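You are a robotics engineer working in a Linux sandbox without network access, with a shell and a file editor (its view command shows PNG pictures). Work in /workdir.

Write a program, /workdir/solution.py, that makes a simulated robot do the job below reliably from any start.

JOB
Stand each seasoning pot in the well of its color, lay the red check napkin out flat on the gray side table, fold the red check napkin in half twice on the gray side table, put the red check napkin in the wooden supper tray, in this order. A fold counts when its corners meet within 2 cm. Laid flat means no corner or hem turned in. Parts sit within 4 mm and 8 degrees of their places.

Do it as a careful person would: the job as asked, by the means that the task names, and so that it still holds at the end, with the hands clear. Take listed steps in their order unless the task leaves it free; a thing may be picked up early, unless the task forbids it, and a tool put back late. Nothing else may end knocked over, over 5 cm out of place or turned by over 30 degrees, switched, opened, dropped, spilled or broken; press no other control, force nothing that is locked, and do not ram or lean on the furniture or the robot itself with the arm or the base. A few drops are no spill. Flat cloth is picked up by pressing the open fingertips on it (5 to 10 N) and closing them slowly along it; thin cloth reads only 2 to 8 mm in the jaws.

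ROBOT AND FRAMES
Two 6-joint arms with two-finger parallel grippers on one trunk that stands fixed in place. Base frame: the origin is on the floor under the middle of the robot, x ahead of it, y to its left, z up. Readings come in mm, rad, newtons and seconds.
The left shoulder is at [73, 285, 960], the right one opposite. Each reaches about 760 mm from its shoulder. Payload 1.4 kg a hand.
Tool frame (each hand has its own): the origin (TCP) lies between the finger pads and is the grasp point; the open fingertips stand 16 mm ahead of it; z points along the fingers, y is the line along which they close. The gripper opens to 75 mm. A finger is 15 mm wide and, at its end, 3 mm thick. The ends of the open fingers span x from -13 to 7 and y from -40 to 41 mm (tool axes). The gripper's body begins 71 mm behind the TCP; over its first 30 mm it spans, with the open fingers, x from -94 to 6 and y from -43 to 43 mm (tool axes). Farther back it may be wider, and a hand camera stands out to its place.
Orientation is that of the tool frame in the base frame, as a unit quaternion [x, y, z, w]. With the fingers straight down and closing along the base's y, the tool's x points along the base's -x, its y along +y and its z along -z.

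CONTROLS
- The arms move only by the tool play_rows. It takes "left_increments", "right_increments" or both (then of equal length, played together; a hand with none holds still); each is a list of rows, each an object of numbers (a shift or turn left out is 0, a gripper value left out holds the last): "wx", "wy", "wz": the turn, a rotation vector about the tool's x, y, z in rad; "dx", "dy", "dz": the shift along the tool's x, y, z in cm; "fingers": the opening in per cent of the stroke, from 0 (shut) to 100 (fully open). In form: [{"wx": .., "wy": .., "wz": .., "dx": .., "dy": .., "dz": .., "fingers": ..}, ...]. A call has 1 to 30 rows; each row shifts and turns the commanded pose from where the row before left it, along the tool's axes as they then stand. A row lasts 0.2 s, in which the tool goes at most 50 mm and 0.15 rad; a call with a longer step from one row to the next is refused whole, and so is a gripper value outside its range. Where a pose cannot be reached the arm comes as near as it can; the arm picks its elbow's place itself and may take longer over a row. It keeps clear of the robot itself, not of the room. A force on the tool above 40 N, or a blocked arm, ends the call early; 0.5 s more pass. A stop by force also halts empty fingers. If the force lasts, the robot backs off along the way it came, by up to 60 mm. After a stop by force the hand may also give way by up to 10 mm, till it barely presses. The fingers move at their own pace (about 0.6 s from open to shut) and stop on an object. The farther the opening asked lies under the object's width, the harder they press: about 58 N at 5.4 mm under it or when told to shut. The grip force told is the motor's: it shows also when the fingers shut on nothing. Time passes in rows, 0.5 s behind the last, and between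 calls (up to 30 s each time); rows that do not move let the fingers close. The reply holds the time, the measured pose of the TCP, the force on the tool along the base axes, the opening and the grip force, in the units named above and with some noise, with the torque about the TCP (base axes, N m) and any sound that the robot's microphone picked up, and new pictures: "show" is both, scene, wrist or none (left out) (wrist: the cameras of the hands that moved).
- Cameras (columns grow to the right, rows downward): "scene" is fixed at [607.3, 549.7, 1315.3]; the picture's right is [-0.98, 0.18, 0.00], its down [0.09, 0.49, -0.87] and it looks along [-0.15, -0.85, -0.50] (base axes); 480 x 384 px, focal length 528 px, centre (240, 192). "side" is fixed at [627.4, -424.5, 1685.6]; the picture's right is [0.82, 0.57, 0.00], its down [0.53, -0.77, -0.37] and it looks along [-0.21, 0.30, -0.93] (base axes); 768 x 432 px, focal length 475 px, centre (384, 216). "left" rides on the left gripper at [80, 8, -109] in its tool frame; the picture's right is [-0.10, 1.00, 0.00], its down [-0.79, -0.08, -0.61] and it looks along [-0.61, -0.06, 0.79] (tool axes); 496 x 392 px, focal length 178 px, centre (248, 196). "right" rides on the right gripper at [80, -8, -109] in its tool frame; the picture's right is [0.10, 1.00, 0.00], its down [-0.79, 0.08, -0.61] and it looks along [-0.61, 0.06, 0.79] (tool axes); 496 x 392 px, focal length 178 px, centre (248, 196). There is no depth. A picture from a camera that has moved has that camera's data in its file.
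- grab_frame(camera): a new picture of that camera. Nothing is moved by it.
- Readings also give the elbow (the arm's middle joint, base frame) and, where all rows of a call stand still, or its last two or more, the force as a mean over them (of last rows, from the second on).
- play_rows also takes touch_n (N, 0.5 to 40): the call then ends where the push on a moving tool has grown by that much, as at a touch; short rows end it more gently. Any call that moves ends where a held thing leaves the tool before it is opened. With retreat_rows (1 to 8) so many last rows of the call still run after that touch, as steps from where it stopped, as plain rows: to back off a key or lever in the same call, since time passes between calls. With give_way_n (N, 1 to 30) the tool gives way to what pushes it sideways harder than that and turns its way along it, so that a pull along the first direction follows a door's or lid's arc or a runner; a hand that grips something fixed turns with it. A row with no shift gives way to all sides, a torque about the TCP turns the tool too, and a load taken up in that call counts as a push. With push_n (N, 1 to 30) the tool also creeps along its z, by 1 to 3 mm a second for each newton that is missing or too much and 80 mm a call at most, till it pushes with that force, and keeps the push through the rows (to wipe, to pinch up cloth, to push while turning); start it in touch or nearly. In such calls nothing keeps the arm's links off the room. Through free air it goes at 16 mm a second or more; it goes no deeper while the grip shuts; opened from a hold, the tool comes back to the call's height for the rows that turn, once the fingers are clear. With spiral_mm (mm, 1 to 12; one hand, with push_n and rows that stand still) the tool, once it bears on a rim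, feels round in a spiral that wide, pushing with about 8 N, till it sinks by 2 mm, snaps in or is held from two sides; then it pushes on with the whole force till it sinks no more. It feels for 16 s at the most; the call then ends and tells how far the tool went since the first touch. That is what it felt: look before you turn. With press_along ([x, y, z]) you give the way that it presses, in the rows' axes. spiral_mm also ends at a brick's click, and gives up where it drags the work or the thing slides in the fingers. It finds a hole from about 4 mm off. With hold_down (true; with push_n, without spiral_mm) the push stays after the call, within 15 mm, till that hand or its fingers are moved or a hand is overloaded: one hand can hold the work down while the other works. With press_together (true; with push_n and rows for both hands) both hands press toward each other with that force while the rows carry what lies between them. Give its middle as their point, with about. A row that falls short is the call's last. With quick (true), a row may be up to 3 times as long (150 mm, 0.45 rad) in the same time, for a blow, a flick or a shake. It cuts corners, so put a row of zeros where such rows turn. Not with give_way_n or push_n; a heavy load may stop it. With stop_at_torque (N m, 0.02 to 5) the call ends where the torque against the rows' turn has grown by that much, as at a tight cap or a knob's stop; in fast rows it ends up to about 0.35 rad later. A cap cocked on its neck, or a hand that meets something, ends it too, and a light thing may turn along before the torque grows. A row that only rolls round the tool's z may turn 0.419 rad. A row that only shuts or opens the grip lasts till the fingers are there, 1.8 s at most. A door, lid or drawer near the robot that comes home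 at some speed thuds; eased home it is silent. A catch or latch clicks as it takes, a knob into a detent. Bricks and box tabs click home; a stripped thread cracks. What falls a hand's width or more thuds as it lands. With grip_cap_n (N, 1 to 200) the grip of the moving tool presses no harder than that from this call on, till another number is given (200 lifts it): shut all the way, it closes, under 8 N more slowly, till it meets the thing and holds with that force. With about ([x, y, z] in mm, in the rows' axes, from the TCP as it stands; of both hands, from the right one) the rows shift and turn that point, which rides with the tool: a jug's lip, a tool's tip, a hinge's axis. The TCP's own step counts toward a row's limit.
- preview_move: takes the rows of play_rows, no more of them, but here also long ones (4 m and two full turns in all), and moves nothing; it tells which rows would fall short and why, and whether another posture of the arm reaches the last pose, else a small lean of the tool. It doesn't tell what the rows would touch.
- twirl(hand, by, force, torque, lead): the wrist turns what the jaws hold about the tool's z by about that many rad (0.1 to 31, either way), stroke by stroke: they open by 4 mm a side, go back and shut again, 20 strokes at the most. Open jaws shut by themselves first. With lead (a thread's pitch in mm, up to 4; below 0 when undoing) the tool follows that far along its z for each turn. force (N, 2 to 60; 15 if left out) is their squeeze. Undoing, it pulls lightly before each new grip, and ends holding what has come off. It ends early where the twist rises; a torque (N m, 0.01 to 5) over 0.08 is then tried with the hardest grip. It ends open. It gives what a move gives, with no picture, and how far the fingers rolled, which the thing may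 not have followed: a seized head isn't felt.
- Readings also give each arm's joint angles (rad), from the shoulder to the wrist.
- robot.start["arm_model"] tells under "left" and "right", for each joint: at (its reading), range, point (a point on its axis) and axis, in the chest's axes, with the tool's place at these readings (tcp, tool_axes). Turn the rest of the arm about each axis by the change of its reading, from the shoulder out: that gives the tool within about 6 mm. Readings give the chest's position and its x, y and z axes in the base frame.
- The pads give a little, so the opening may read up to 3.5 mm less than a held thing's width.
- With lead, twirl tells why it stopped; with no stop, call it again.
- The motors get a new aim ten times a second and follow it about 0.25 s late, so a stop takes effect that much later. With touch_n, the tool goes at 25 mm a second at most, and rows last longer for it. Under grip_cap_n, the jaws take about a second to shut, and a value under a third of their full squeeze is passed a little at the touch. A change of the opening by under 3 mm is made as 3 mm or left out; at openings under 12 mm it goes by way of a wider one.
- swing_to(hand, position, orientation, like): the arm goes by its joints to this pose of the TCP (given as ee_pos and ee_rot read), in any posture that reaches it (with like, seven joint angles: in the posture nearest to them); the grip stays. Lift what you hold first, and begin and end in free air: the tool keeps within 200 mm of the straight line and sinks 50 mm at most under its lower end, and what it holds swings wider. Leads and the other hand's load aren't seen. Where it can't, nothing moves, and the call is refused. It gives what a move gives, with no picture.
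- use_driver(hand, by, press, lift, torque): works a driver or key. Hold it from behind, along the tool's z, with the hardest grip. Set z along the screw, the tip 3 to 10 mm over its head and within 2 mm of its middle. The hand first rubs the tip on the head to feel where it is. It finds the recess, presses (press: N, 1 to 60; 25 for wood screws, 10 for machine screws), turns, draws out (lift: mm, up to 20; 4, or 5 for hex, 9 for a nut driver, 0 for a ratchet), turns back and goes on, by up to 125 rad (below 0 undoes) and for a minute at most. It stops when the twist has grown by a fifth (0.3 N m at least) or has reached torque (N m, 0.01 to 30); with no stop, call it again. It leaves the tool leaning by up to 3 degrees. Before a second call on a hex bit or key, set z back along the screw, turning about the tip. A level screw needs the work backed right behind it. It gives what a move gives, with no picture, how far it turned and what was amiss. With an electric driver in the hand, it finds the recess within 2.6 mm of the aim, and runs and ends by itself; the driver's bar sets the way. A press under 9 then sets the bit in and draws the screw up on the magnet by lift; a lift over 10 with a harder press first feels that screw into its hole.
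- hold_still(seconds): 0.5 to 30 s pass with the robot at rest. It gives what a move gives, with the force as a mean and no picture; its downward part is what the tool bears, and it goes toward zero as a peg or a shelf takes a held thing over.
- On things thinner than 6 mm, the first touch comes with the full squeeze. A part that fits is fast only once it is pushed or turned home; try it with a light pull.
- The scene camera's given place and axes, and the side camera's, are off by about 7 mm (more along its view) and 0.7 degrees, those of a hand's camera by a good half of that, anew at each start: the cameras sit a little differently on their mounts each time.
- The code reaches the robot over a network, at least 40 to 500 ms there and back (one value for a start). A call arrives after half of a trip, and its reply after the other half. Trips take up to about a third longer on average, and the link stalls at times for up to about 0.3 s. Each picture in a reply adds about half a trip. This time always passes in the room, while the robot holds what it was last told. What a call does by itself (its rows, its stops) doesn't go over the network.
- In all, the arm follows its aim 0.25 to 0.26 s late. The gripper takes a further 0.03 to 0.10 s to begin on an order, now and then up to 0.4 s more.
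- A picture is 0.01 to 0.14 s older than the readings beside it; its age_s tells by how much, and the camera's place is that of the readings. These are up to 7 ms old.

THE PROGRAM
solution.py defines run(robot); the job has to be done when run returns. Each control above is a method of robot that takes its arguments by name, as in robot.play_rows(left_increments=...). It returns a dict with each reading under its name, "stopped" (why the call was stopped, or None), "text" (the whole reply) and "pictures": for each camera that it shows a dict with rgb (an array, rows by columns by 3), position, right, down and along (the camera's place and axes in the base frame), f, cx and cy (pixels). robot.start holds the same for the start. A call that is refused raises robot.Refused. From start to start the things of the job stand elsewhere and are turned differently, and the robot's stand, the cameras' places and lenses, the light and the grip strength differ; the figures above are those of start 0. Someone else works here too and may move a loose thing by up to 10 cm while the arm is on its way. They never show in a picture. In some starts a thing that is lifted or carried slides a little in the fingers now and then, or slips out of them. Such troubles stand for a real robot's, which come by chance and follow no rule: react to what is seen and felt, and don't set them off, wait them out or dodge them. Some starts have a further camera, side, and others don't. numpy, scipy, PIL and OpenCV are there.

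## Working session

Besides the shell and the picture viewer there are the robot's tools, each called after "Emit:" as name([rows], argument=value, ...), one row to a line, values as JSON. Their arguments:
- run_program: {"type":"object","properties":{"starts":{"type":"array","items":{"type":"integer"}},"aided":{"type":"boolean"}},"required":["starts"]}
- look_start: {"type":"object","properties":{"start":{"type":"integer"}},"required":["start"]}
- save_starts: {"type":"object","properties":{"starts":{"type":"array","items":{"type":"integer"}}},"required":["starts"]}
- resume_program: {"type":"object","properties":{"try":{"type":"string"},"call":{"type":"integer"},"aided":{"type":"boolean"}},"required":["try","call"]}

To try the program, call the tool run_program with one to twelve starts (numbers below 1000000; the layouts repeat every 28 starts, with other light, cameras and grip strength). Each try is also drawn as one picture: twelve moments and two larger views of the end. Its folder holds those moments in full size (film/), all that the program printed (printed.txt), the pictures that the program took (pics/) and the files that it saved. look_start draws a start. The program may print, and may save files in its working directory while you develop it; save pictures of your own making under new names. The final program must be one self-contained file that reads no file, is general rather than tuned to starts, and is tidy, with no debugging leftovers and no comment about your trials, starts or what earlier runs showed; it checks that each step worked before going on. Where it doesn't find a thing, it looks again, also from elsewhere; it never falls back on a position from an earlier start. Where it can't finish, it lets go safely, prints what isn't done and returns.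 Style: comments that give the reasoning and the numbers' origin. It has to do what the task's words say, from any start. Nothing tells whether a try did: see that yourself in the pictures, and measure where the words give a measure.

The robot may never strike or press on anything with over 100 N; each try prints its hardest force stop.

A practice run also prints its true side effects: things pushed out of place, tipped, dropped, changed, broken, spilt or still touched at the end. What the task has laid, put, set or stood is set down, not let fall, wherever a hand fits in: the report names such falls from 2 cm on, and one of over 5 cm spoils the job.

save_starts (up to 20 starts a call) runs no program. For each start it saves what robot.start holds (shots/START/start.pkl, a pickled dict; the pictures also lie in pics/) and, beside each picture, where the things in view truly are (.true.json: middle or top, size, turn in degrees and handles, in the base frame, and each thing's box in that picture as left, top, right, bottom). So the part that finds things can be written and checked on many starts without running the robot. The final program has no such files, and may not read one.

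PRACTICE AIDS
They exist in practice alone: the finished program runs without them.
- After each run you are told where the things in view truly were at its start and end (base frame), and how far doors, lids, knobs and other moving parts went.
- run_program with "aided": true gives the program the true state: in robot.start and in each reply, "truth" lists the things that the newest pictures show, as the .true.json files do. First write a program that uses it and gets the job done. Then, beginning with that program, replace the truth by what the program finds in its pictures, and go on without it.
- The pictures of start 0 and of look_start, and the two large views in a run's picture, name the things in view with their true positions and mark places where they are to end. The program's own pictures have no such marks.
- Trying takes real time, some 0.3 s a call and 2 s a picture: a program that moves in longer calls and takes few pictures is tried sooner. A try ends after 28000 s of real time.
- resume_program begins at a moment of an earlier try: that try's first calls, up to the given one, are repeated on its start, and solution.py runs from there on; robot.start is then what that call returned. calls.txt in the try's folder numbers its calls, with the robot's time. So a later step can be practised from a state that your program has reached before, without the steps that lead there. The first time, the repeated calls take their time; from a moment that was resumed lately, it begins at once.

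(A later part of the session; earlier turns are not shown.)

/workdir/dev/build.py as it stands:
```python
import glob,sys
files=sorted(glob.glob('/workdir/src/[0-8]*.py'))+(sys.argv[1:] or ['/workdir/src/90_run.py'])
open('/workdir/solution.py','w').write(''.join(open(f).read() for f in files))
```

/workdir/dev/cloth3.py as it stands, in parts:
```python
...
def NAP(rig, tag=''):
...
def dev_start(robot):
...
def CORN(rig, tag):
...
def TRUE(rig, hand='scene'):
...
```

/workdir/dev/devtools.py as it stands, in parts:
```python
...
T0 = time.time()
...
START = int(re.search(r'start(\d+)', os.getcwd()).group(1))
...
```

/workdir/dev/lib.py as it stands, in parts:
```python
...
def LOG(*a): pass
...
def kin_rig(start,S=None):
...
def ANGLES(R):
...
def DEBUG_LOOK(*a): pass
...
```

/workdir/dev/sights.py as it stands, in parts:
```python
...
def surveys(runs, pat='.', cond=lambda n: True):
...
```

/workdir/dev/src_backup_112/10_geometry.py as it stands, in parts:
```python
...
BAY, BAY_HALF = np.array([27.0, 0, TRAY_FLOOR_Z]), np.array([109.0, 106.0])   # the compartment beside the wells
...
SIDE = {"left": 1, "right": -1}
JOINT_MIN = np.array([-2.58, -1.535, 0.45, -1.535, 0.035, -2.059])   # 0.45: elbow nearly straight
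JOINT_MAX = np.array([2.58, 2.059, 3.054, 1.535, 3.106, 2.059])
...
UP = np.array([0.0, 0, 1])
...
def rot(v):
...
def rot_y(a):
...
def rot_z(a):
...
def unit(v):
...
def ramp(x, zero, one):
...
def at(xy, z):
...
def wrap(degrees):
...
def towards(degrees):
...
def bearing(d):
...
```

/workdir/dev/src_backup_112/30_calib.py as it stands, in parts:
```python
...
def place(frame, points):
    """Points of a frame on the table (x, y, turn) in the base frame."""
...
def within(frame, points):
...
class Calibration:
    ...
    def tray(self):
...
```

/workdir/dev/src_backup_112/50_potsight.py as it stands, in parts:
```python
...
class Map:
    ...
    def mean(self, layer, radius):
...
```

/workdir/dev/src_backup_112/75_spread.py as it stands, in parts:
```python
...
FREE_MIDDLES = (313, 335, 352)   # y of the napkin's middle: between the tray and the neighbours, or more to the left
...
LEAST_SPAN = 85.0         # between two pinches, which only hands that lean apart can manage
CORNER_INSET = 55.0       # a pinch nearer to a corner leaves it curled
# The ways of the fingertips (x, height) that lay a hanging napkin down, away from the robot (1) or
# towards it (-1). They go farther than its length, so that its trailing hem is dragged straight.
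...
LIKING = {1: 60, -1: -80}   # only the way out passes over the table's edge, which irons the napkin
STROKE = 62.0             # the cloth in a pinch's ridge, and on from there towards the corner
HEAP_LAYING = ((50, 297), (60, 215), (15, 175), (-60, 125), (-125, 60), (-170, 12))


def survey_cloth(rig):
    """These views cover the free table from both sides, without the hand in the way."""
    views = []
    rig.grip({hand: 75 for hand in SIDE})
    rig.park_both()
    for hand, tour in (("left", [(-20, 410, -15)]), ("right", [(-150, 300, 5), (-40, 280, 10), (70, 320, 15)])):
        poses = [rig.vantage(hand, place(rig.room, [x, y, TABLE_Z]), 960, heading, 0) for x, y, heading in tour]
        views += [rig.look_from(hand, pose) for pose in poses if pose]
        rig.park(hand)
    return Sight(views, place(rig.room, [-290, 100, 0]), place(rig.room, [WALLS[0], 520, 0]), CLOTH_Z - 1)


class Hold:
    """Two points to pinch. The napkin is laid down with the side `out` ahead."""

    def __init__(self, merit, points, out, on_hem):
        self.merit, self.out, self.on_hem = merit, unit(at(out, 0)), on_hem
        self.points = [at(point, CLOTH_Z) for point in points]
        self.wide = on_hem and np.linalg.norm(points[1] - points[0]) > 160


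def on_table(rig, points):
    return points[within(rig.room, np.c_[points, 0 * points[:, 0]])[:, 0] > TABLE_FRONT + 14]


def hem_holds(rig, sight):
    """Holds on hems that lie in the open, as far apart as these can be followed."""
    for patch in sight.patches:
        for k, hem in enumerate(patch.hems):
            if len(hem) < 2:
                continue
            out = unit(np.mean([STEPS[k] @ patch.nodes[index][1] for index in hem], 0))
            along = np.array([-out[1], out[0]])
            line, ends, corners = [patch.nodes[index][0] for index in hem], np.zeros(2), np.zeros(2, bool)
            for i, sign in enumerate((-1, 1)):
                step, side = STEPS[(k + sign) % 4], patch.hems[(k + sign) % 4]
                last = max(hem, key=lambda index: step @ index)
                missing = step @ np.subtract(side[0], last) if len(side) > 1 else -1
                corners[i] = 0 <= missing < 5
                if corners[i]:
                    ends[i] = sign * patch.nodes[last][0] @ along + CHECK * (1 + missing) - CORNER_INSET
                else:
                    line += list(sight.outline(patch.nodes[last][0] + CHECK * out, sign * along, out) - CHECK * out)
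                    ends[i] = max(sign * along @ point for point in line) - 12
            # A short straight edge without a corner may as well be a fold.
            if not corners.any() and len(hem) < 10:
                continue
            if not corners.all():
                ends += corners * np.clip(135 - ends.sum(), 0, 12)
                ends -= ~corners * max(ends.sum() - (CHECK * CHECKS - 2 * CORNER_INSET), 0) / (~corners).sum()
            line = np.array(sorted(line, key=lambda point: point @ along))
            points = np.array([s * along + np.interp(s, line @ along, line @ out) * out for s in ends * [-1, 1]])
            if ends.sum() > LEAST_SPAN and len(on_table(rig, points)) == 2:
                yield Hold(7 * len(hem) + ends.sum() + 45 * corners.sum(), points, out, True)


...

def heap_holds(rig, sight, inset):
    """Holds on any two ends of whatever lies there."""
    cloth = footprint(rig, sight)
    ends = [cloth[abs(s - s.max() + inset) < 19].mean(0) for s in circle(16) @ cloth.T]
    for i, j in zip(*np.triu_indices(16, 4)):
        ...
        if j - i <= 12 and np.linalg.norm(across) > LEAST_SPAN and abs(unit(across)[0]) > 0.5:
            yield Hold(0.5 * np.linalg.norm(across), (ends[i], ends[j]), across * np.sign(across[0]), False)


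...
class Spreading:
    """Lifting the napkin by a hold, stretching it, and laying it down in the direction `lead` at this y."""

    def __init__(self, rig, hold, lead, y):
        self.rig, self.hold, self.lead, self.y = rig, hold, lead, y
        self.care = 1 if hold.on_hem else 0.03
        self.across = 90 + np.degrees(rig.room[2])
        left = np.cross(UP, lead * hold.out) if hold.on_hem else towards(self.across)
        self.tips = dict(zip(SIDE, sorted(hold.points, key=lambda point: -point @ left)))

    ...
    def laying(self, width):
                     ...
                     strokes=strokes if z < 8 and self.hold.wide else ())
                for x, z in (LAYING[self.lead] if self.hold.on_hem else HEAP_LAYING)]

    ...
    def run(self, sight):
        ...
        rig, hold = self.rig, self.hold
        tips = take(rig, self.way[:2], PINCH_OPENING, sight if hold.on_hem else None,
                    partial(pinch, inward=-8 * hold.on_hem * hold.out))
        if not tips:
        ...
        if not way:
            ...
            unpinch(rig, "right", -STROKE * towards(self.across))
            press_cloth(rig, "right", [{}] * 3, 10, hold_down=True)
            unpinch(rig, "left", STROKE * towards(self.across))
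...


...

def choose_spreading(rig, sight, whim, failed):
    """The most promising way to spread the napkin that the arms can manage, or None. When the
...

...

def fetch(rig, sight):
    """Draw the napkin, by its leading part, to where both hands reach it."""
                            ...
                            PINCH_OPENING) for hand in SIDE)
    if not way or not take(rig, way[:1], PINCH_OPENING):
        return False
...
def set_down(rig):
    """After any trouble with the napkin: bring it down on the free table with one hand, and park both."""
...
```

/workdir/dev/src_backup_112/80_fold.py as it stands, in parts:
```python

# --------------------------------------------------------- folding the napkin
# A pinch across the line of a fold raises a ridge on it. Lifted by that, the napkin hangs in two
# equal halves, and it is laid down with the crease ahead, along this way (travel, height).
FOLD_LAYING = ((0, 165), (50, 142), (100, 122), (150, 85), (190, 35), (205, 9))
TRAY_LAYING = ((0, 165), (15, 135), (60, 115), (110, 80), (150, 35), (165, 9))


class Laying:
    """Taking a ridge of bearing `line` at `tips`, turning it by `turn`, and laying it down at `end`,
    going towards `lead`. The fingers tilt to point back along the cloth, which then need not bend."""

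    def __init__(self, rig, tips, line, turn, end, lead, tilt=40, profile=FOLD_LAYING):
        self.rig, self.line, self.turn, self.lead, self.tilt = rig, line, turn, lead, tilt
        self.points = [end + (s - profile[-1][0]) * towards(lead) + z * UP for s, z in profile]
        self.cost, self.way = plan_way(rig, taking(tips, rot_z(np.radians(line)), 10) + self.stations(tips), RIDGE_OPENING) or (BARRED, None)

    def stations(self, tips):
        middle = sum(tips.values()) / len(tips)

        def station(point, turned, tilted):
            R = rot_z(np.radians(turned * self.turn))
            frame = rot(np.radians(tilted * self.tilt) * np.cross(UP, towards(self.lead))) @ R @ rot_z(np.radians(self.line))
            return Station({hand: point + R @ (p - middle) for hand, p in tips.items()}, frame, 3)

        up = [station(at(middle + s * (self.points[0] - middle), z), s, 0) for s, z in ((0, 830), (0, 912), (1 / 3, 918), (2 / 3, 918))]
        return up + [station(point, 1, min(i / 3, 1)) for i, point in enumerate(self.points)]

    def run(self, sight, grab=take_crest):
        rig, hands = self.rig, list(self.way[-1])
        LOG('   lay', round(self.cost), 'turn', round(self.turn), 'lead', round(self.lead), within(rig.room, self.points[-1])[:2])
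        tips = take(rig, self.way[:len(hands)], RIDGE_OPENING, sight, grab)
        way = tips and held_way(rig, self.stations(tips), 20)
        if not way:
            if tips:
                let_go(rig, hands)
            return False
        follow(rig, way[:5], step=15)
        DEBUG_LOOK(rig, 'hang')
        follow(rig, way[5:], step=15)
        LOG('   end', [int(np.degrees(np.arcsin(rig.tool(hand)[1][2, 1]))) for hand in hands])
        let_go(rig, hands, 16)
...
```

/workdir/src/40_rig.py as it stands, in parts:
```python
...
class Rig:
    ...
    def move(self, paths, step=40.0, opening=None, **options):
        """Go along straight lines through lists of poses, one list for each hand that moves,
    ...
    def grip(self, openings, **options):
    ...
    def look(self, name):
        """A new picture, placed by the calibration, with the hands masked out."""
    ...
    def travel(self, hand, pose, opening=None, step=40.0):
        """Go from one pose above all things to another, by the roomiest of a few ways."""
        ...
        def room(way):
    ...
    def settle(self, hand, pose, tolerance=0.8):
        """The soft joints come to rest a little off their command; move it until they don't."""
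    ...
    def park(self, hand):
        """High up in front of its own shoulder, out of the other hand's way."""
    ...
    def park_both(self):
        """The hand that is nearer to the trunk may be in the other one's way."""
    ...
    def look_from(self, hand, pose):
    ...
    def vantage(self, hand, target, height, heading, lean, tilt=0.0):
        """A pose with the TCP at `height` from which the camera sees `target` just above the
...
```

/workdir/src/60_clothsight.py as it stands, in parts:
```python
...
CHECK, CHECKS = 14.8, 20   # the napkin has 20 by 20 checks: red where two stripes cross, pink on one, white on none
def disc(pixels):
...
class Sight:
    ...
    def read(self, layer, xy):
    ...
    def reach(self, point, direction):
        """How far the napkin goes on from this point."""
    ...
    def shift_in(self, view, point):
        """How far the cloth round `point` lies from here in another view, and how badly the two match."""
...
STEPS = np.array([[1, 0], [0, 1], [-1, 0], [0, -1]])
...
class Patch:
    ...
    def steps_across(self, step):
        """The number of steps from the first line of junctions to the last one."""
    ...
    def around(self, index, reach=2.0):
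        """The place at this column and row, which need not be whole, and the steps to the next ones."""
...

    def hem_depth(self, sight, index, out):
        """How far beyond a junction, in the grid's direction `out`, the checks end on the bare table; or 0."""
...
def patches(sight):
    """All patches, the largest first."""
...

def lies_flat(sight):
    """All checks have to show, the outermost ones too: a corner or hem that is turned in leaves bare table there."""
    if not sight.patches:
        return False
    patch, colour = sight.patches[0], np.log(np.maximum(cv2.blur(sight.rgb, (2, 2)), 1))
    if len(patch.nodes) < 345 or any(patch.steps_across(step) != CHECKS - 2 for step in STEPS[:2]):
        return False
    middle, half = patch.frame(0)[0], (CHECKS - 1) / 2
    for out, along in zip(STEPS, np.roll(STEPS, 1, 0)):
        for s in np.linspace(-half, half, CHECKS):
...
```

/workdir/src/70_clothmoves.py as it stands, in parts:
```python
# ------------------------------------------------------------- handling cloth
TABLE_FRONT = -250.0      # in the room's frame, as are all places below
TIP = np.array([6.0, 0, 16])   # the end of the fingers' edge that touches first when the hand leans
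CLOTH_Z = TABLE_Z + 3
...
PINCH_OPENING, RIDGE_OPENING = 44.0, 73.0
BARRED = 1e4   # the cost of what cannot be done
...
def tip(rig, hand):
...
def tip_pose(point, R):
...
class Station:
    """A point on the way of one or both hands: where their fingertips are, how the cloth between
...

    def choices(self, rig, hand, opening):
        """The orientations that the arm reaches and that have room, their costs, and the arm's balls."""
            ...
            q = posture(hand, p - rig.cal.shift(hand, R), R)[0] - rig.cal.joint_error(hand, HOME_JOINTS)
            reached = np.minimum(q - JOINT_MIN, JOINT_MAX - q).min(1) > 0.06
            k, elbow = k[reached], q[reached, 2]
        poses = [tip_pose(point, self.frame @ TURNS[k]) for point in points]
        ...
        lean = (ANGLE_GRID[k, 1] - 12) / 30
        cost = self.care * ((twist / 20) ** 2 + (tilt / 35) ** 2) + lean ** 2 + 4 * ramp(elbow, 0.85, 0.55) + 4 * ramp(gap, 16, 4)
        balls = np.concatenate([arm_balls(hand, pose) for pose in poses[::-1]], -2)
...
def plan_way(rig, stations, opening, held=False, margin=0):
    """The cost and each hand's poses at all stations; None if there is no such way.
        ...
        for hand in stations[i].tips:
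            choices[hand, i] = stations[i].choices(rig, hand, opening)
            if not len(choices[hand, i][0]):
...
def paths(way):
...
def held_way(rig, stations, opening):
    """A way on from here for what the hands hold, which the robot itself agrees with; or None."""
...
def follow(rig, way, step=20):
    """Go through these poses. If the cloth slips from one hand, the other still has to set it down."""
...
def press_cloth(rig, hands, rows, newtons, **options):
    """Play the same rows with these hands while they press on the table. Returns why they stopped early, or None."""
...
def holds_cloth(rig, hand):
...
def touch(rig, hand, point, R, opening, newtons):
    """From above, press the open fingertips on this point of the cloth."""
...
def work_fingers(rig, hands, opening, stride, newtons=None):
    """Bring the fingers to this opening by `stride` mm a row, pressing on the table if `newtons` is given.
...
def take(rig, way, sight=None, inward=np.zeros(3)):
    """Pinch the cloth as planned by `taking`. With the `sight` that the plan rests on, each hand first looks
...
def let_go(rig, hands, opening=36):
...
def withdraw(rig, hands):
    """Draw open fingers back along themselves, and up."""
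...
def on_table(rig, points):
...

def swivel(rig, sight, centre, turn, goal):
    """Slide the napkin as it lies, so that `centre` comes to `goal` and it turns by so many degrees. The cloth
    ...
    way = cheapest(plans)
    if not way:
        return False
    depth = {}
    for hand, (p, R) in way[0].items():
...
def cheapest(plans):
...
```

```bash
cd /workdir; python3 - <<'E'
f = 'src/70_clothmoves.py'; s = open(f).read()
a, b = s.index('def swivel'), s.index('    if not way:\n        return False\n    depth')
s = s[:a] + '''def swivel(rig, sight, lines, centre, turn, goal):
    """Slide the napkin as it lies, so that `centre` comes to `goal` and it turns by so many degrees. The cloth
    clings to two shut fingertips, and its layers to each other, better than to the table. The fingertips go on
    its ends in one of the directions `lines`. False if that is out of reach."""
    inner = on_table(rig, sight.xy[cv2.erode(sight.cloth, disc(45), borderValue=0) > 0])
    plans = []
    for line in lines if len(inner) else ():
        pins = {hand: at(inner[(SIDE[hand] * inner @ towards(line)[:2]).argmax()], CLOTH_Z) for hand in SIDE}
        chord = pins["left"] - pins["right"]
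        plans.append(np.linalg.norm(chord) > 110 and plan_way(rig, [
            Station({hand: centre + s * (goal - centre) + rot_z(np.radians(s * turn)) @ (p - centre) for hand, p in pins.items()},
                    rot_z(np.radians(bearing(chord) + s * turn)), 0.5) for s in np.linspace(0, 1, 7)], 10))
    way = cheapest(plans)
''' + s[b:]
open(f, 'w').write(s)

f = 'src/75_spread.py'; s = open(f).read()
def sub(a, b):
    global s
    assert a in s, a
    s = s.replace(a, b, 1)
def cut(a, b, new=''):
    global s
    i = s.index(a); j = s.index(b, i); s = s[:i] + new + s[j:]
sub("TABLE_FRONT = -250.0      # in the room's frame, as are all places below\n", '')
cut('# The ways of the fingertips', 'def survey_cloth', '''STROKE = 62.0             # the cloth in a pinch's ridge, and on from there towards the corner
# The ways of the fingertips (x, height) that lay a hanging napkin down. Held by a hem, it is drawn over
# the table's edge, which irons it. A heap is laid towards the robot, so that what hung free lies beyond.
HEM_LAYING = ((-262, 297), (-258, 215), (-228, 140), (-170, 80), (-100, 42), (-35, 20), (10, 12), (34, 6))
HEAP_LAYING = ((50, 297), (60, 215), (15, 175), (-60, 125), (-125, 60), (-170, 12))


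''')
sub('''    rig.grip({hand: 75 for hand in SIDE})
    rig.park_both()
''', '''    rig.park_both()
    rig.grip({hand: 75 for hand in SIDE})
''')
cut('class Hold', 'def hem_holds', '''class Hold:
    """Two points to pinch, on the napkin's side `out`. Once it has been laid down by them,
    its side towards the bearing `tidy` is the one most likely to lie in the open."""

    def __init__(self, merit, points, out, on_hem, tidy):
        self.merit, self.out, self.on_hem, self.tidy = merit, unit(at(out, 0)), on_hem, tidy
        self.points = [at(point, CLOTH_Z) for point in points]
        self.middle = np.mean(self.points, 0)
        self.wide = on_hem and np.linalg.norm(points[1] - points[0]) > 160


''')
cut('            if ends.sum() > LEAST_SPAN', 'def heap_holds', '''            if ends.sum() < LEAST_SPAN or len(on_table(rig, points)) < 2:
                continue
            # A true corner leaves the hem below it tidy, and the left hem is easier to take next than the right one.
            merit = 60 + 7 * len(hem) + ends.sum() + corners @ [35, 65]
            if corners.all():
                merit += 120 * (patch.steps_across(STEPS[k - 1]) == CHECKS - 2)
            if len(patch.hems[k - 2]) > 7 and patch.steps_across(STEPS[k]) < CHECKS - 2:
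                merit -= 70   # this hem or the opposite one is a fold
            yield Hold(merit, points, out, True, 180 if corners[0] == corners[1] else 90 if corners[1] else -90)


''')
sub("yield Hold(0.5 * np.linalg.norm(across), (ends[i], ends[j]), across * np.sign(across[0]), False)",
    "out = (ends[i] + ends[j]) / 2 - cloth.mean(0)\n            yield Hold(0.5 * np.linalg.norm(across), (ends[i], ends[j]), out, False, 0)")
sub('laying it down in the direction `lead` at this y', 'laying it down with its middle at this y')
sub('''hold, lead, y):
        self.rig, self.hold, self.lead, self.y = rig, hold, lead, y''', '''hold, y):
        self.rig, self.hold, self.y = rig, hold, y''')
sub('np.cross(UP, lead * hold.out)', 'np.cross(UP, hold.out)')
sub('LAYING[self.lead] if', 'HEM_LAYING if')
sub('''take(rig, self.way[:2], PINCH_OPENING, sight if hold.on_hem else None,
                    partial(pinch, inward=-8 * hold.on_hem * hold.out))''', '''take(rig, self.way[:2], sight if hold.on_hem else None, -8 * hold.on_hem * hold.out)''')
sub('press_cloth(rig, "right", [{}] * 3', 'press_cloth(rig, ["right"], [{}] * 3')
cut('def choose_spreading', 'def fetch', '''class Spreader:
    """Opens the napkin step by step, and keeps in mind what the earlier steps have shown."""

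    def __init__(self, rig):
        self.rig = rig
        self.favour = np.zeros(3)   # towards the side that is likely to be tidy
        self.missed = []            # holds that could not be taken
        self.most, self.whim = 0, 0

    def options(self, sight):
        """Holds and their merits, the best first. When the best ones have not helped, chance gets a say."""
        count = len(sight.patches[0].nodes) if sight.patches else 0
        self.whim = 0 if count > self.most + 10 or not self.most else min(self.whim + 15, 70)
        self.most = max(self.most, count, 1)
        holds = [hold for part in [sight] + sight.parts for hold in hem_holds(self.rig, part)]
        holds += heap_holds(self.rig, sight, 31 + 6 * min(len(self.missed), 3))
        # Several views may show the same hem, which shall not get several chances.
        luck = self.whim * self.rig.dice.normal(0, [1, 1, 0])
        options = [(hold.merit + (self.favour + luck) @ hold.out + self.rig.dice.normal(0, self.whim / 3), hold) for hold in holds
                   if all(np.linalg.norm(hold.middle - other.middle) > 18 for other in self.missed)]
        return sorted(options, key=lambda option: -option[0])[:30]

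    def step(self, sight):
        rig = self.rig
        options, best = self.options(sight), (-np.inf, None)
        for merit, hold in options:
            for y in FREE_MIDDLES if merit - 10 > best[0] else ():
                spreading = Spreading(rig, hold, y)
                cost = spreading.plan()
                if cost < BARRED and merit - 0.6 * cost > best[0]:
                    best = merit - 0.6 * cost, spreading
                if cost < 70:
                    break
        LOG('   options', [(round(m), round(bearing(h.out)), h.wide) for m, h in options[:6]], 'best', best[0], 'whim', self.whim)
        if options and options[0][1].wide and options[0][0] - 150 > best[0] and self.present(sight, options[0][1]):
            return
        spreading = best[1]
        if not spreading:
            LOG('OP fetch')
            self.missed = []
            fetch(rig, sight)
            return
        hold = spreading.hold
        LOG('OP', 'wide' if hold.wide else 'hem' if hold.on_hem else 'heap', round(bearing(hold.out)), round(hold.merit), spreading.y, [within(rig.room, p)[:2].round().tolist() for p in hold.points])
        if spreading.run(sight):
            self.favour, self.missed = 70 * towards(hold.tidy), []
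        else:
            LOG('OP miss')
            self.missed.append(hold)

    def present(self, sight, hold):
        """Turn a good hem that is hard to reach to the far or the left side. False if that cannot be done."""
        side = wrap(bearing(hold.out) - 45)
        turn = np.clip(np.clip(side, -42, 42) - side, -95, 95)
        centre, goal = hold.middle - CHECK * (CHECKS / 2 - 1) * hold.out, place(self.rig.room, [-100, 320, CLOTH_Z])
        LOG('OP swivel', round(bearing(hold.out)), round(turn), round(hold.merit))
        if abs(turn) + np.linalg.norm(goal - centre) < 25 or not swivel(
                self.rig, sight, 90 - turn / 2 + np.array([0, 35, -35]), centre, turn, goal):
            return False
        self.favour, self.missed, self.most = 130 * towards(bearing(hold.out) + turn), [], 0
        return True


''')
sub('take(rig, way[:1], PINCH_OPENING)', 'take(rig, way[:1])')
open(f, 'w').write(s)

open('src/80_fold.py', 'w').write('''

# --------------------------------------------------------- folding the napkin
# Fingers that close across the line of a fold raise a ridge on it. Lifted by that, the napkin hangs in two
# equal halves. It is laid down with the crease ahead, along this way (x, height, tilt of the fingers).
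FOLD_LAYING = ((-278, 170, 0), (-278, 70, 18), (-240, 45, 35), (-160, 22, 35), (-65, 10, 35))
STRIP_MIDDLE = (-110, 348)   # where both hands reach the middle of the strip from its sides
NARROW = 25.0                # squeezed any further on the table, a ridge topples


def crease_points(sight, inset):
    """Points for the two hands on the line that halves the napkin between near and far."""
    patch, tips = sight.patches[0], {}
    (middle, left), (_, ahead) = patch.frame(90), patch.frame(0)
    centre, steps = patch.around(middle, 5)
    for hand, sign in SIDE.items():
        index = middle + sign * left * (sight.reach(centre, sign * left @ steps) - inset) / CHECK
        # A lower layer may stand out at one end.
        far, near = (sight.reach(patch.around(index + (CHECKS / 2 - 1) * way)[0], way @ steps) for way in (ahead, -ahead))
        tips[hand] = at(patch.around(index + ahead * (far - near) / 2 / CHECK)[0], CLOTH_Z)
    return tips


def crease_stations(rig, tips, y):
    """The way from these points up, and down again with the crease's middle at y."""
    middle, chord = (tips["left"] + tips["right"]) / 2, tips["left"] - tips["right"]
    line, across = bearing(chord), 90 + np.degrees(rig.room[2])

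    def station(point, line, tilt):
        frame = rot(np.radians(tilt) * towards(line)) @ rot_z(np.radians(line))
        return Station({hand: point + SIDE[hand] * np.linalg.norm(chord) / 2 * towards(line) for hand in SIDE}, frame, 6)

    down = [(place(rig.room, [x, y, CLOTH_Z + z]), across, tilt) for x, z, tilt in FOLD_LAYING]
    top = at(middle, down[0][0][2])
    up = [(middle + 70 * UP, line, 0), (top, line, 0), ((top + down[0][0]) / 2, (line + across) / 2, 0)]
    return [station(*step) for step in up + down]


def take_crest(rig, sight, tips, turns):
    """Raise one ridge between both pairs of fingers, and shut them on it just above the table. True if both hold it."""
    along = unit(tips["left"] - tips["right"])
    across, tips = np.cross(along, UP), dict(tips)
    for hand, R in turns.items():
        rig.travel(hand, tip_pose(tips[hand] + 70 * UP, R), opening=RIDGE_OPENING)
        # Along the ridge the place matters little, and a slanting view misjudges it.
        shift, misfit = sight.shift_in(rig.look(hand), tips[hand])
        LOG('   close', hand, shift[:2], round(misfit, 2))
        tips[hand] = tips[hand] + (misfit < 0.25) * (shift @ across) * across
        touch(rig, hand, tips[hand], R, RIDGE_OPENING, 8)
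    DEBUG_SYM(rig, 'pressed')
    work_fingers(rig, SIDE, NARROW, 8, 8)
    DEBUG_SYM(rig, 'ridge')
    crests = {}
    for hand, R in turns.items():
        point = tip(rig, hand)   # pressed fingers creep towards each other
        crests[hand] = tip_pose(at(point + (tips[hand] - point) @ along * along / 2, CLOTH_Z + 5), R)
    rig.move(paths([crests]), step=10)
    for hand in SIDE:
        rig.settle(hand, crests[hand], 1)
    work_fingers(rig, SIDE, 0, 5)
    DEBUG_SYM(rig, 'shut')
    # A flat crest may stand between the pads like a strut, and keep them from the layers below it.
    for hand, R in turns.items():
        for tilt in (8, -12):
            if rig.opening(hand) > 5:
                point = rig.goal(hand)[0] + rig.goal(hand)[1] @ TIP
                rig.grip({hand: 15})
                rig.move({hand: [tip_pose(point, rot(np.radians(tilt) * along) @ R)]}, step=10)
                work_fingers(rig, [hand], 0, 5)
                rig.move({hand: [tip_pose(point, R)]}, step=10)
                DEBUG_SYM(rig, 'again')
    return all(0.4 < rig.opening(hand) < 5 for hand in SIDE)


def undo_crest(rig):
    """Opening under pressure spreads the ridge out again."""
    rig.grip({hand: NARROW for hand in SIDE})
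    press_cloth(rig, SIDE, [{}] * 6, 6)
    work_fingers(rig, SIDE, RIDGE_OPENING, 8, 6)
    withdraw(rig, SIDE)


def fold(rig, sight, inset, y):
    """Fold the napkin between near and far, held this far from its sides, and lay it down at y."""
    tips = crease_points(sight, inset)
    first = Station(tips, rot_z(np.radians(bearing(tips["left"] - tips["right"]))), 20, {hand: 50 * UP for hand in SIDE})
    plan = plan_way(rig, [first] + crease_stations(rig, tips, y), RIDGE_OPENING)
    LOG('OP fold', [within(rig.room, p)[:2].round().tolist() for p in tips.values()], plan and (round(plan[0]), [[ANGLES(p[h][1]) for p in plan[1][::4]] for h in SIDE]))
    if not plan:
        return False
    way = take_crest(rig, sight, tips, {hand: R for hand, (_, R) in plan[1][0].items()}) and hangs_even(rig) and held_way(
        rig, crease_stations(rig, {hand: at(tip(rig, hand), CLOTH_Z) for hand in SIDE}, y), 20)
    if not way:
        LOG('OP undo')
        undo_crest(rig)
        return False
    follow(rig, way[:4], step=15)
    DEBUG_LOOK(rig, 'hang')
    follow(rig, way[4:], step=12)
    DEBUG_LOOK(rig, 'low')
    let_go(rig, SIDE, 16)
    return True


def turn_strip(rig, sight):
    """Bring the once folded napkin's length in line with the table's depth, by its leading corners."""
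    patch = sight.patches[0]
    middle, left = patch.frame(90)
    centre, steps = patch.around(middle, 5)
    lengthwise = left if patch.steps_across(left) > 13 else -patch.frame(0)[1]
    line = bearing(lengthwise @ steps) % 360
    LOG('OP turn', round(line))
    return swivel(rig, sight, [line + 45, line + 25], at(centre, CLOTH_Z), 180 + np.degrees(rig.room[2]) - line,
                  place(rig.room, at(STRIP_MIDDLE, CLOTH_Z)))


def to_tray(rig, sight, bite=35.0):
    """Take the folded napkin by the middle of its last crease, and draw it over the rim into the tray.
    It stays low, so that its layers keep their hold on each other."""
    hand, patch, opening = "right", sight.patches[0], bite + 10
    middle, ahead = patch.frame(0)
    out, centre = unit(at(ahead @ patch.around(middle, 3)[1], 0)), at(sight.points.mean(0), CLOTH_Z + 1)
    start = centre + (sight.reach(centre, out) - bite + opening / 2) * out
    (x, y, _), first = within(rig.cal.tray, start), bearing(out) - np.degrees(rig.cal.tray[2])
    # Each step has x, y, height, the way that the crease faces and the fingers' tilt.
    steps = [(x + 15, y, 12, first, 12), ((x + BAY[0]) / 2 + 15, y - 35, 12, -35, 25), (BAY[0], max(y - 100, 200), 15, -70, 25)]
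    steps += [(BAY[0], y, z, -90, tilt) for y, z, tilt in ((165, 22, 25), (130, 34, 25), (70, 34, 25), (0, 26, 25), (-50, 18, 18), (-66, 12, 18))]
    stations = [Station({hand: place(rig.cal.tray, [x, y, CLOTH_Z + z])},
                        rot_z(np.radians(heading) + rig.cal.tray[2]) @ rot_y(np.radians(tilt)) @ rot_z(np.pi / 2), 5)
                for x, y, z, heading, tilt in steps]
    plan = plan_way(rig, [Station({hand: start}, rot_z(np.radians(bearing(out) + 90)), 100, {hand: 50 * UP})] + stations, opening)
    LOG('OP tray', x, y, first, plan and (round(plan[0]), [ANGLES(p[hand][1]) for p in plan[1]]))
    if not plan:
        return False
    R = plan[1][0][hand][1]
    rig.travel(hand, tip_pose(start + 70 * UP, R), opening=opening)
    touch(rig, hand, start, R, opening, 6)
    work_fingers(rig, [hand], 0, 8, 6)
    LOG('   w', rig.opening(hand))
    if holds_cloth(rig, hand):
        follow(rig, plan[1][1:], step=12)
    let_go(rig, [hand], 24)
    return True
''')
E
cat > dev/e50.py <<'E'
CAL_RUN = None
LIMIT = 2700
SYM = [0]
def DEBUG_SYM(rig, tag):
    c = TRUE(rig, 'right') + [3, 0, 0]; L, R = tip(rig, 'left'), tip(rig, 'right'); d = unit(at(L - R, 0)); n = np.cross(d, UP)
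    s = (c - R) @ n; near, far = np.argsort(s)[:2], np.argsort(s)[2:]
    near = near[np.argsort(c[near] @ d)]; far = [j for i in near for j in far if (i - j) % 2]
    far = far if len(far) == 2 else np.argsort(s)[2:]
    err = [(c[i] - 2 * s[i] * n - c[j])[:2].round().tolist() for i, j in zip(near, far)]; SYM[0] = np.linalg.norm(err, axis=1).max()
    LOG('  ', tag, 'w', rig.opening('left'), rig.opening('right'), 'tips', within(rig.room, L), within(rig.room, R), 'err', err)
UNDONE = [0]
def hangs_even(rig):
    rig.look('left'); rig.look('right'); NAP(rig, 'crest')
    UNDONE[0] = UNDONE[0] + 1 if SYM[0] > 14 and UNDONE[0] < 2 else 0
    return not UNDONE[0]
def state(rig, sight):
    c = rig.corners; D = np.linalg.norm(c[:, None] - c[None], axis=2); d = np.sort(D[np.triu_indices(4, 1)])
    p = sight.patches[0] if sight.patches else None
    if lies_flat(sight): return 'flat', d[0]
    if p and d[5] < 25 and 0.2 < rig.open < 0.3 and len(p.nodes) > 40: return 'square', d[5]
    if p and d[1] < 22 and d[2] > 270 and rig.open > 0.44 and len(p.nodes) > 120:
        return 'strip' if p.steps_across(p.frame(0)[1]) == 18 else 'across', d[1]
    return 'open', rig.open if d[5] > 80 else d[5]
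if START % 2: FOLD_LAYING = ((-250, 168, 0), (-200, 142, 12), (-150, 122, 25), (-100, 85, 35), (-60, 35, 35), (-45, 10, 35))
def run(robot):
    rig = dev_start(robot); spreader = Spreader(rig); hist = []
    while True:
        try:
            sight = survey_cloth(rig); CORN(rig, 'op%d' % len(hist)); kind, value = state(rig, sight)
            hist.append(f'{kind[:2]}{value:.0f}' if value > 1 else str(value)); LOG('STATE', kind, value, [len(p.nodes) for p in sight.patches][:3])
            if time.time() - T0 > LIMIT + 500 * (kind != 'open'): break
            if kind != 'open': spreader = Spreader(rig)
            if kind == 'flat': fold(rig, sight, 30, 320)
            elif kind == 'across': turn_strip(rig, sight)
            elif kind == 'strip': fold(rig, sight, 20, 335)
            elif kind == 'square':
                if to_tray(rig, sight):
                    rig.look_from('right', rig.vantage('right', place(rig.room, BAY), 930, 0, 5)); hist.append(CORN(rig, 'tray'))
                    rig.look_from('right', rig.vantage('right', place(rig.room, BAY + [40, 0, 0]), 930, 10, 10)); rig.park('right')
                break
            else: spreader.step(sight)
        except Trouble as e:
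            LOG('TROUBLE', e); hist.append('(' + str(e)[:40] + ')')
            try: set_down(rig)
            except Trouble as e: hist.append('END ' + str(e)); break
    print(*hist)
E
sed -i 's/^from functools import partial\n//' src/10_geometry.py; grep -n partial src/*.py; echo 'def DEBUG_SYM(*a): pass
def hangs_even(rig): return True' >> dev/lib.py
cat > dev/t54.py <<'E'
from sights import *
import time
import builtins
def LOGP(*a): print(*a)
import lib; lib.LOG=LOGP
want=sys.argv[1:]
for w in want:
    r,op=w.split(':')
    for tag,S,nn in surveys([r],op+'$'):
        print('==',tag,nn['lies_open'],lies_flat(S)); st=int(r.split('start')[1])
        rig=kin_rig(st,S); t=time.time()
        if lies_flat(S): fold(rig,S,30,320)
        elif op=='fold1': turn_strip(rig,S)
        elif op=='before': fold(rig,S,20,335)
        elif op=='laid': to_tray(rig,S)
        else: Spreader(rig).step(S)
        print('   time',round(time.time()-t,1),'calls',rig.robot.n)
E
cd dev; python3 t54.py 076_start104:op2 076_start100:op2 076_start101:op4 076_start103:op5 076_start106:op3 076_start108:fold1 111_start108:before 076_start111:op2 076_start102:op1 076_start110:op3 2>&1 | grep -v 'pressed\|pinched\|close\|taut' | cut -c1-250
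```

```text
src/10_geometry.py:2:from functools import partial
== 076_104 op2 0.89 False
   options [(580, 0, np.True_), (580, 0, np.True_), (569, -94, np.True_), (567, -94, np.True_), (548, -1, np.True_), (392, 173, np.False_)] best 572.8264176431499 whim 0
OP wide 0 580 313 [[61.0, 212.0], [79.0, 400.0]]
   time 3.8 calls 38
== 076_100 op2 0.81 False
   options [(593, -84, np.True_), (559, -86, np.True_), (340, -177, np.False_), (340, -176, np.False_), (339, -84, np.True_), (309, 93, np.False_)] best 285.8559885104188 whim 0
OP swivel -84 87 593
   plans [7, 6, 7]
   swivel 87 [([-84.0, 430.0], (-105, 12, 0)), ([-193.0, 238.0], (75, 12, 0))] {'left': np.float64(-3.003777788657203), 'right': np.float64(-2.9884293724929876)}
   time 1.8 calls 12
== 076_101 op4 0.97 False
   options [(602, -93, np.True_), (599, 178, np.True_), (597, 178, np.True_), (578, 91, np.True_), (577, -93, np.True_), (577, -3, np.True_)] best 572.3023095469421 whim 0
OP wide -93 602 313 [[-180.0, 198.0], [8.0, 188.0]]
   time 3.9 calls 38
== 076_103 op5 0.91 False
   options [(589, 179, np.True_), (589, 179, np.True_), (585, 91, np.True_), (568, 90, np.True_), (548, 6, np.True_), (495, 90, np.True_)] best 567.4885318680115 whim 0
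OP wide 91 585 313 [[-2.0, 424.0], [-182.0, 427.0]]
   time 3.9 calls 39
== 076_106 op3 0.96 True
OP fold [[-68.0, 416.0], [-81.0, 195.0]] (12, [[(-93, 12, 0), (-90, 12, 0), (-84, 11, -6)], [(87, 12, 0), (90, 12, 0), (83, 32, 22)]])
   time 1.5 calls 16
== 076_108 fold1 0.49 False
OP turn 87
   plans [15, 15]
   swivel 93 [([-158.0, 417.0], (-59, 12, 0)), ([-97.0, 204.0], (-41, 19, 15))] {'left': np.float64(-2.9815755496431393), 'right': np.float64(-3.0065100112394703)}
   time 0.9 calls 12
== 111_108 before 0.48 False
OP fold [[-59.0, 390.0], [-64.0, 274.0]] (45, [[(-77, 36, 0), (-90, 20, 0), (-93, 26, -7)], [(88, 36, 0), (90, 52, 0), (87, 39, 11)]])
   time 1.5 calls 16
== 076_111 op2 0.24 False
   options [(295, -180, np.False_), (222, 23, np.False_), (222, 22, np.False_), (74, -176, False), (73, -175, False), (73, 177, False)] best 209.3091814679408 whim 0
OP hem 23 222 313 [[-76.0, 305.0], [-122.0, 394.0]]
   time 4.6 calls 42
== 076_102 op1 0.39 False
   options [(280, -62, np.False_), (279, -62, np.False_), (108, 171, False), (108, 172, False), (107, 170, False), (107, 171, False)] best 103.50638740486686 whim 0
OP heap 171 108 313 [[-171.0, 432.0], [-171.0, 217.0]]
   time 2.3 calls 29
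== 076_110 op3 0.76 False
   options [(587, 148, np.True_), (584, 146, np.True_), (582, 147, np.True_), (393, -124, np.True_), (393, -125, np.True_), (351, -126, np.False_)] best 297.58403457167617 whim 0
OP swivel 148 -61 587
   plans [13, 6, 12]
   swivel -61 [([-158.0, 293.0], (-40, 31, -13)), ([13.0, 182.0], (117, 4, 0))] {'left': np.float64(-2.9962839620585555), 'right': np.float64(-3.001033795163494)}
   time 2.6 calls 12
```

```bash
cd /workdir/dev; python3 ops.py 076 101:3 101:4 105:5 104:2 100:5 102:2 2>&1 | cut -c1-170
```

```text
== 101:3
OP wide+1 313 [[-128.0, 215.0], [58.0, 257.0]]
 pressed left [ 58.3 257.4] (-47, 47) [ 1.1 -0.8 -3.9] 
 pinched [-12.8 6.3 -17.8] w 2.1
 pressed right [-129.1 211.4] (-77, 12) [ 0.7 -0.8 0.1] 
 pinched [ 0.9 -1.1 4.3] w 2.2
 PREVIEW left row 5, 7, 8, 9 (row 5: can't take that pose from this posture; short by 8.0 mm and 0.052 ra
 TEXT ["left hand out of reach, approached as far as can: row 18 (row 18: can't take that pose from this 
 taut 211 194 2.1 2.2
NAP taut  [[-88, 388, 1014], [-94, 207, 1023], [-109, 185, 789], [-150, 462, 791]] 0.14 1052.0 
NAP low  [[42, 417, 741], [53, 211, 741], [-241, 187, 741], [-237, 479, 743]] 0.9 766.0 
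== 101:4
OP wide+1 313 [[-178.0, 198.0], [7.0, 191.0]]
 pressed left [ 7.2 191.2] (-47, 47) [ 0.5 0.3 -2.3] 
 pinched [-7.1 5.1 -9. ] w 1.8
 pressed right [-178.5 196.4] (88, 37) [ 1.1 2.5 -0.9] 
 pinched [ 5.1 -0.4 3.4] w 1.8
 PREVIEW left row 5, 6, 7, 8, 9 (row 5: can't take that pose from this posture; short by 13.0 mm and 0.10
 TEXT ["left hand out of reach, approached as far as can: row 20 (row 20: can't take that pose from this 
 taut 185 159 1.8 1.8
NAP taut  [[-103, 469, 815], [-91, 413, 1053], [-99, 204, 1015], [-140, 216, 804]] 0.15 1054.0 
NAP low  [[-231, 439, 741], [19, 449, 768], [-11, 251, 741], [-187, 259, 758]] 0.6 780.0 
== 105:5
OP wide+1 313 [[-9.0, 400.0], [-200.0, 415.0]]
 pressed left [-202.5 404.1] (-94, 13) [-0.4 0.3 -2.8] 
 pinched [-0.2 0.6 1.3] w 1.9
 pressed right [ -9.2 400.1] (85, 28) [1. 0.2 2.6] 
 pinched [-5. -0.7 4.2] w 2.1
 taut 211 198 1.9 2.1
NAP taut  [[-70, 212, 980], [-151, 363, 1019], [-152, 320, 932], [-127, 210, 883]] 0.15 1066.0 
NAP low  [[18, 217, 740], [-24, 386, 762], [-96, 332, 744], [-143, 216, 741]] 0.41 782.0 
== 104:2
OP wide+1 313 [[59.0, 212.0], [76.0, 401.0]]
 pressed left [ 62.9 389.6] (-5, 38) [ 5.4 -4.2 -3.3] 
 pinched [ 4. -3.8 -2.2] w 1.9
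 pressed right [ 55.8 206.9] (-5, 20) [ 1.4 0.9 -0.1] 
 pinched [0.9 1.7 2.8] w 1.9
 PREVIEW left row 8 (row 8: joint 4 at its end ; short by 20.0 mm and 0.035 rad; another posture of reach
 PREVIEW left row 8 (row 8: joint 4 at its end ; short by 20.0 mm and 0.035 rad; another posture of reach
 PREVIEW left row 8 (row 8: joint 4 at its end ; short by 20.0 mm and 0.035 rad; another posture of reach
== 100:5
OP hem+1 313 [[11.0, 234.0], [10.0, 359.0]]
 pressed left [ -0.4 356.3] (1, 47) [ 4.6 0.5 -2.9] 
 pinched [ 1.8 2.6 -3.3] w 0.2
 pressed left [ -8.4 356.3] (1, 47) [ 5.2 0.6 -3.8] 
 pinched [-2. 2.6 -4.1] w 1.8
 pressed right [ 9.2 234.7] (1, 30) [2.6 0.7 0.5] 
 pinched [1.6 0. 1.1] w 2.2
 PREVIEW left row 8 (row 8: joint 4 at its end ; short by 22.0 mm and 0.052 rad; another posture of reach
 PREVIEW left row 8 (row 8: joint 4 at its end ; short by 22.0 mm and 0.052 rad; another posture of reach
 PREVIEW left row 8 (row 8: joint 4 at its end ; short by 22.0 mm and 0.052 rad; another posture of reach
== 102:2
OP hem+1 313 [[-190.0, 183.0], [-76.0, 251.0]]
 pressed left [-74.7 249.7] (-59, 46) [ 0.3 -1.6 -2.2] 
 pinched [-3.1 -0.6 -3.2] w 1.6
 pressed right [-184.3 176.6] (-59, 12) [-0.5 1.3 -1.5] 
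 pinched [5.6 4.2 3.5] w 1.6
 PREVIEW left row 8 (row 8: joint 4 at its end ; short by 27.0 mm and 0.07 rad; another posture of reache
 PREVIEW left row 8 (row 8: joint 4 at its end ; short by 27.0 mm and 0.07 rad; another posture of reache
 PREVIEW left row 8 (row 8: joint 4 at its end ; short by 27.0 mm and 0.07 rad; another posture of reache
```

```bash
cd /workdir; cat > dev/ed.py <<'E'
class Ed:
    def __init__(s, f): s.f = '/workdir/src/' + f; s.s = open(s.f).read()
    def sub(s, a, b, all=False):
        assert a in s.s, a
        s.s = s.s.replace(a, b) if all else s.s.replace(a, b, 1); s.save(); return s
    def cut(s, a, b, new=''):
        i = s.s.index(a); j = s.s.index(b, i) if b else len(s.s); s.s = s.s[:i] + new + s.s[j:]; s.save(); return s
    def save(s): open(s.f, 'w').write(s.s)
E
cd dev; python3 - <<'E'
from ed import Ed
Ed('10_geometry.py').sub('from functools import partial\n', '')
e = Ed('60_clothsight.py')
e.cut('def lies_flat', None, '''def lies_flat(sight):
    """All checks have to show, the outermost ones too: a corner or hem that is turned in leaves bare table there."""
    patch = sight.patches[0] if sight.patches else None
    if not patch or len(patch.nodes) < 345 or any(patch.steps_across(step) != CHECKS - 2 for step in STEPS[:2]):
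        return False
    middle, half = patch.frame(0)[0], (CHECKS - 1) / 2
    return all(patch.shows(sight, middle + half * out + s * along, out)
               for out, along in zip(STEPS, np.roll(STEPS, 1, 0)) for s in np.linspace(-half, half, CHECKS))
''')
e.sub('''    def hem_depth(self''', '''    def shows(self, sight, index, out):
        """Whether there is cloth at this column and row, unlike the table farther `out`. Of all checks the pink
        ones differ least from the table, by 0.22, and the table differs from itself by up to 0.12."""
        point, steps = self.around(index)
        grid = np.mgrid[-1:2:2, -1:2:2].reshape(2, -1).T * 0.75
        here, beyond = (np.log(1 + sight.read(sight.rgb, p + grid).mean(0)) for p in (point, point + 18 * unit(out @ steps)))
        return np.linalg.norm(here - beyond) > 0.16

    def hem_depth(self''')
e = Ed('70_clothmoves.py')
e.sub('''    def choices(self, rig, hand, opening):''', '''    def choices(self, rig, hand, opening, margin):''')
e.sub('''            reached = np.minimum(q - JOINT_MIN, JOINT_MAX - q).min(1) > 0.06
            k, elbow = k[reached], q[reached, 2]''', '''            slack = np.minimum(q - JOINT_MIN, JOINT_MAX - q).min(1)
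            reached = slack > 0.06 + margin / 150
            k, slack = k[reached], slack[reached]''')
e.sub("4 * ramp(elbow, 0.85, 0.55)", "5 * ramp(slack, 0.35, 0.08)")
e.sub("stations[i].choices(rig, hand, opening)", "stations[i].choices(rig, hand, opening, margin)")
e = Ed('75_spread.py')
e.sub("ends, corners = [patch.nodes[index][0] for index in hem], np.zeros(2), np.zeros(2, bool)",
      "ends = [patch.nodes[index][0] for index in hem], np.zeros(2)\n            corners, whole = np.zeros((2, 2), bool)")
e.sub('''CHECK * (1 + missing) - CORNER_INSET
''', '''CHECK * (1 + missing) - CORNER_INSET
                    whole[i] = all(patch.shows(sight, last + (missing + 0.5) * step + STEPS[k] / 2, way) for way in (step, STEPS[k]))
''')
e.cut("            merit = 60 + 7", "            if len(patch.hems[k - 2])", '''            merit = 60 + 7 * len(hem) + ends.sum() + (corners + 0.7 * whole) @ [20, 38]
            if corners.all() and patch.steps_across(STEPS[k - 1]) == CHECKS - 2:
                merit += 40 + 40 * whole.sum()
''')
e.sub("options[0][1].wide and", "options[0][1].on_hem and")
e.sub('''        for merit, hold in options:
''', '''        for merit, hold in options:
            # The left hand takes the napkin's right side only at full stretch and twisted.
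            merit -= 170 * hold.wide * ramp(hold.out[1], -0.55, -0.8)
''')
E
python3 t54.py 076_start104:op2 076_start100:op2 076_start100:op5 076_start101:op4 076_start103:op5 076_start106:op3 076_start102:op1 076_start102:op2 076_start109:op2 076_start105:op5 076_start107:op5 076_start107:op1 076_start110:op0 2>&1 | grep -v 'pressed\|pinched\|close\|taut' | sed 's/np.//g' | cut -c1-250
```

```text
== 076_104 op2 0.89 False
   options [(567, -94, True_), (512, 0, True_), (512, 0, True_), (511, -94, True_), (480, -1, True_), (376, 173, False_)] best 504.3590838729011 whim 0
OP wide 0 512 313 [[61.0, 212.0], [79.0, 400.0]]
   time 3.3 calls 38
== 076_100 op2 0.81 False
   options [(592, -84, True_), (491, -86, True_), (340, -177, False_), (339, -176, False_), (339, -84, True_), (309, 93, False_)] best 286.2807008769111 whim 0
OP swivel -84 87 592
   plans [7, 8, 7]
   swivel 87 [([23.0, 374.0], (-131, 30, 30)), ([-193.0, 238.0], (47, 12, 0))] {'left': float64(-3.0042173748020105), 'right': float64(-2.988427162647895)}
   time 1.5 calls 13
== 076_100 op5 0.75 False
   options [(578, -88, True_), (374, -86, False_), (369, 0, False_), (362, 0, False_), (358, -87, False_), (347, 0, False_)] best 358.00310717758225 whim 0
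OP swivel -88 91 578
   plans [6, 6, 6]
   swivel 91 [([-19.0, 376.0], (-125, 30, 30)), ([-218.0, 223.0], (52, 12, 0))] {'left': float64(-3.0042773228863098), 'right': float64(-2.989207626794496)}
   time 1.6 calls 13
== 076_101 op4 0.97 False
   options [(600, -93, True_), (598, 178, True_), (596, 178, True_), (576, 91, True_), (574, -94, True_), (522, -93, True_)] best 550.6195612559598 whim 0
OP wide 91 576 313 [[24.0, 463.0], [-169.0, 468.0]]
   time 3.8 calls 38
== 076_103 op5 0.91 False
   options [(588, 179, True_), (588, 179, True_), (584, 91, True_), (500, 90, True_), (494, 90, True_), (492, 6, True_)] best 566.2014018591327 whim 0
OP wide 91 584 313 [[-2.0, 424.0], [-182.0, 427.0]]
   time 3.4 calls 39
== 076_106 op3 0.96 True
OP fold [[-68.0, 416.0], [-81.0, 195.0]] (17, [[(-93, 12, 0), (-90, 20, 0), (-84, 11, -6)], [(87, 12, 0), (90, 12, 0), (81, 38, 22)]])
   time 1.3 calls 16
== 076_102 op1 0.39 False
   options [(280, -62, False_), (279, -62, False_), (108, 171, False), (108, 172, False), (107, 170, False), (107, 171, False)] best 103.648648611878 whim 0
OP swivel -62 65 280
   plans [13, 13, 23]
   swivel 65 [([-129.0, 395.0], (-99, 20, 0)), ([-153.0, 248.0], (-67, 30, 30))] {'left': float64(-3.0007557587082374), 'right': float64(-2.997745526315839)}
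   time 1.5 calls 11
== 076_102 op2 0.42 False
   options [(328, -57, False_), (253, -57, False_), (226, 58, False_), (217, 58, False_), (207, 58, False_), (108, -176, False)] best 314.52733372886587 whim 0
OP hem -57 328 313 [[-189.0, 183.0], [-74.0, 251.0]]
   time 2.9 calls 39
== 076_109 op2 0.83 False
   options [(591, -179, True_), (590, -179, True_), (585, 82, True_), (579, 82, True_), (575, -83, True_), (506, -83, True_)] best 561.1403295592019 whim 0
OP wide 82 585 313 [[4.0, 415.0], [-182.0, 441.0]]
   time 3.4 calls 38
== 076_105 op5 0.73 False
   options [(390, -171, False_), (364, -77, True_), (361, -171, False_), (350, -78, True_), (300, -170, False_), (273, 8, False_)] best 265.55716030588036 whim 0
OP hem 8 273 313 [[39.0, 236.0], [17.0, 388.0]]
   time 2.8 calls 37
== 076_107 op5 0.96 True
OP fold [[-73.0, 421.0], [-75.0, 193.0]] (13, [[(-91, 12, 0), (-90, 20, 0), (-88, 6, -5)], [(89, 12, 0), (90, 12, 0), (84, 27, 21)]])
   time 1.2 calls 16
== 076_107 op1 0.51 False
   options [(395, -48, True_), (390, -48, True_), (389, -49, True_), (361, -50, True_), (315, 41, True_), (315, 41, True_)] best 306.84971864492184 whim 0
OP wide 41 315 313 [[-10.0, 352.0], [-156.0, 470.0]]
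   time 3.4 calls 38
== 076_110 op0 0.23 False
   options [(82, 127, False), (81, 145, False), (80, 126, False), (80, 168, False), (80, 80, False), (79, 138, False)] best -inf whim 0
OP fetch
   plans [0]
   time 0.5 calls 9
```

```bash
cd /workdir; sed -i 's/^LIMIT = .*/LIMIT = 1/' dev/e50.py; python3 dev/build.py dev/devtools.py dev/cloth3.py dev/e50.py; python3 -c "import ast;ast.parse(open('solution.py').read())"
```

```text
(no output)
```

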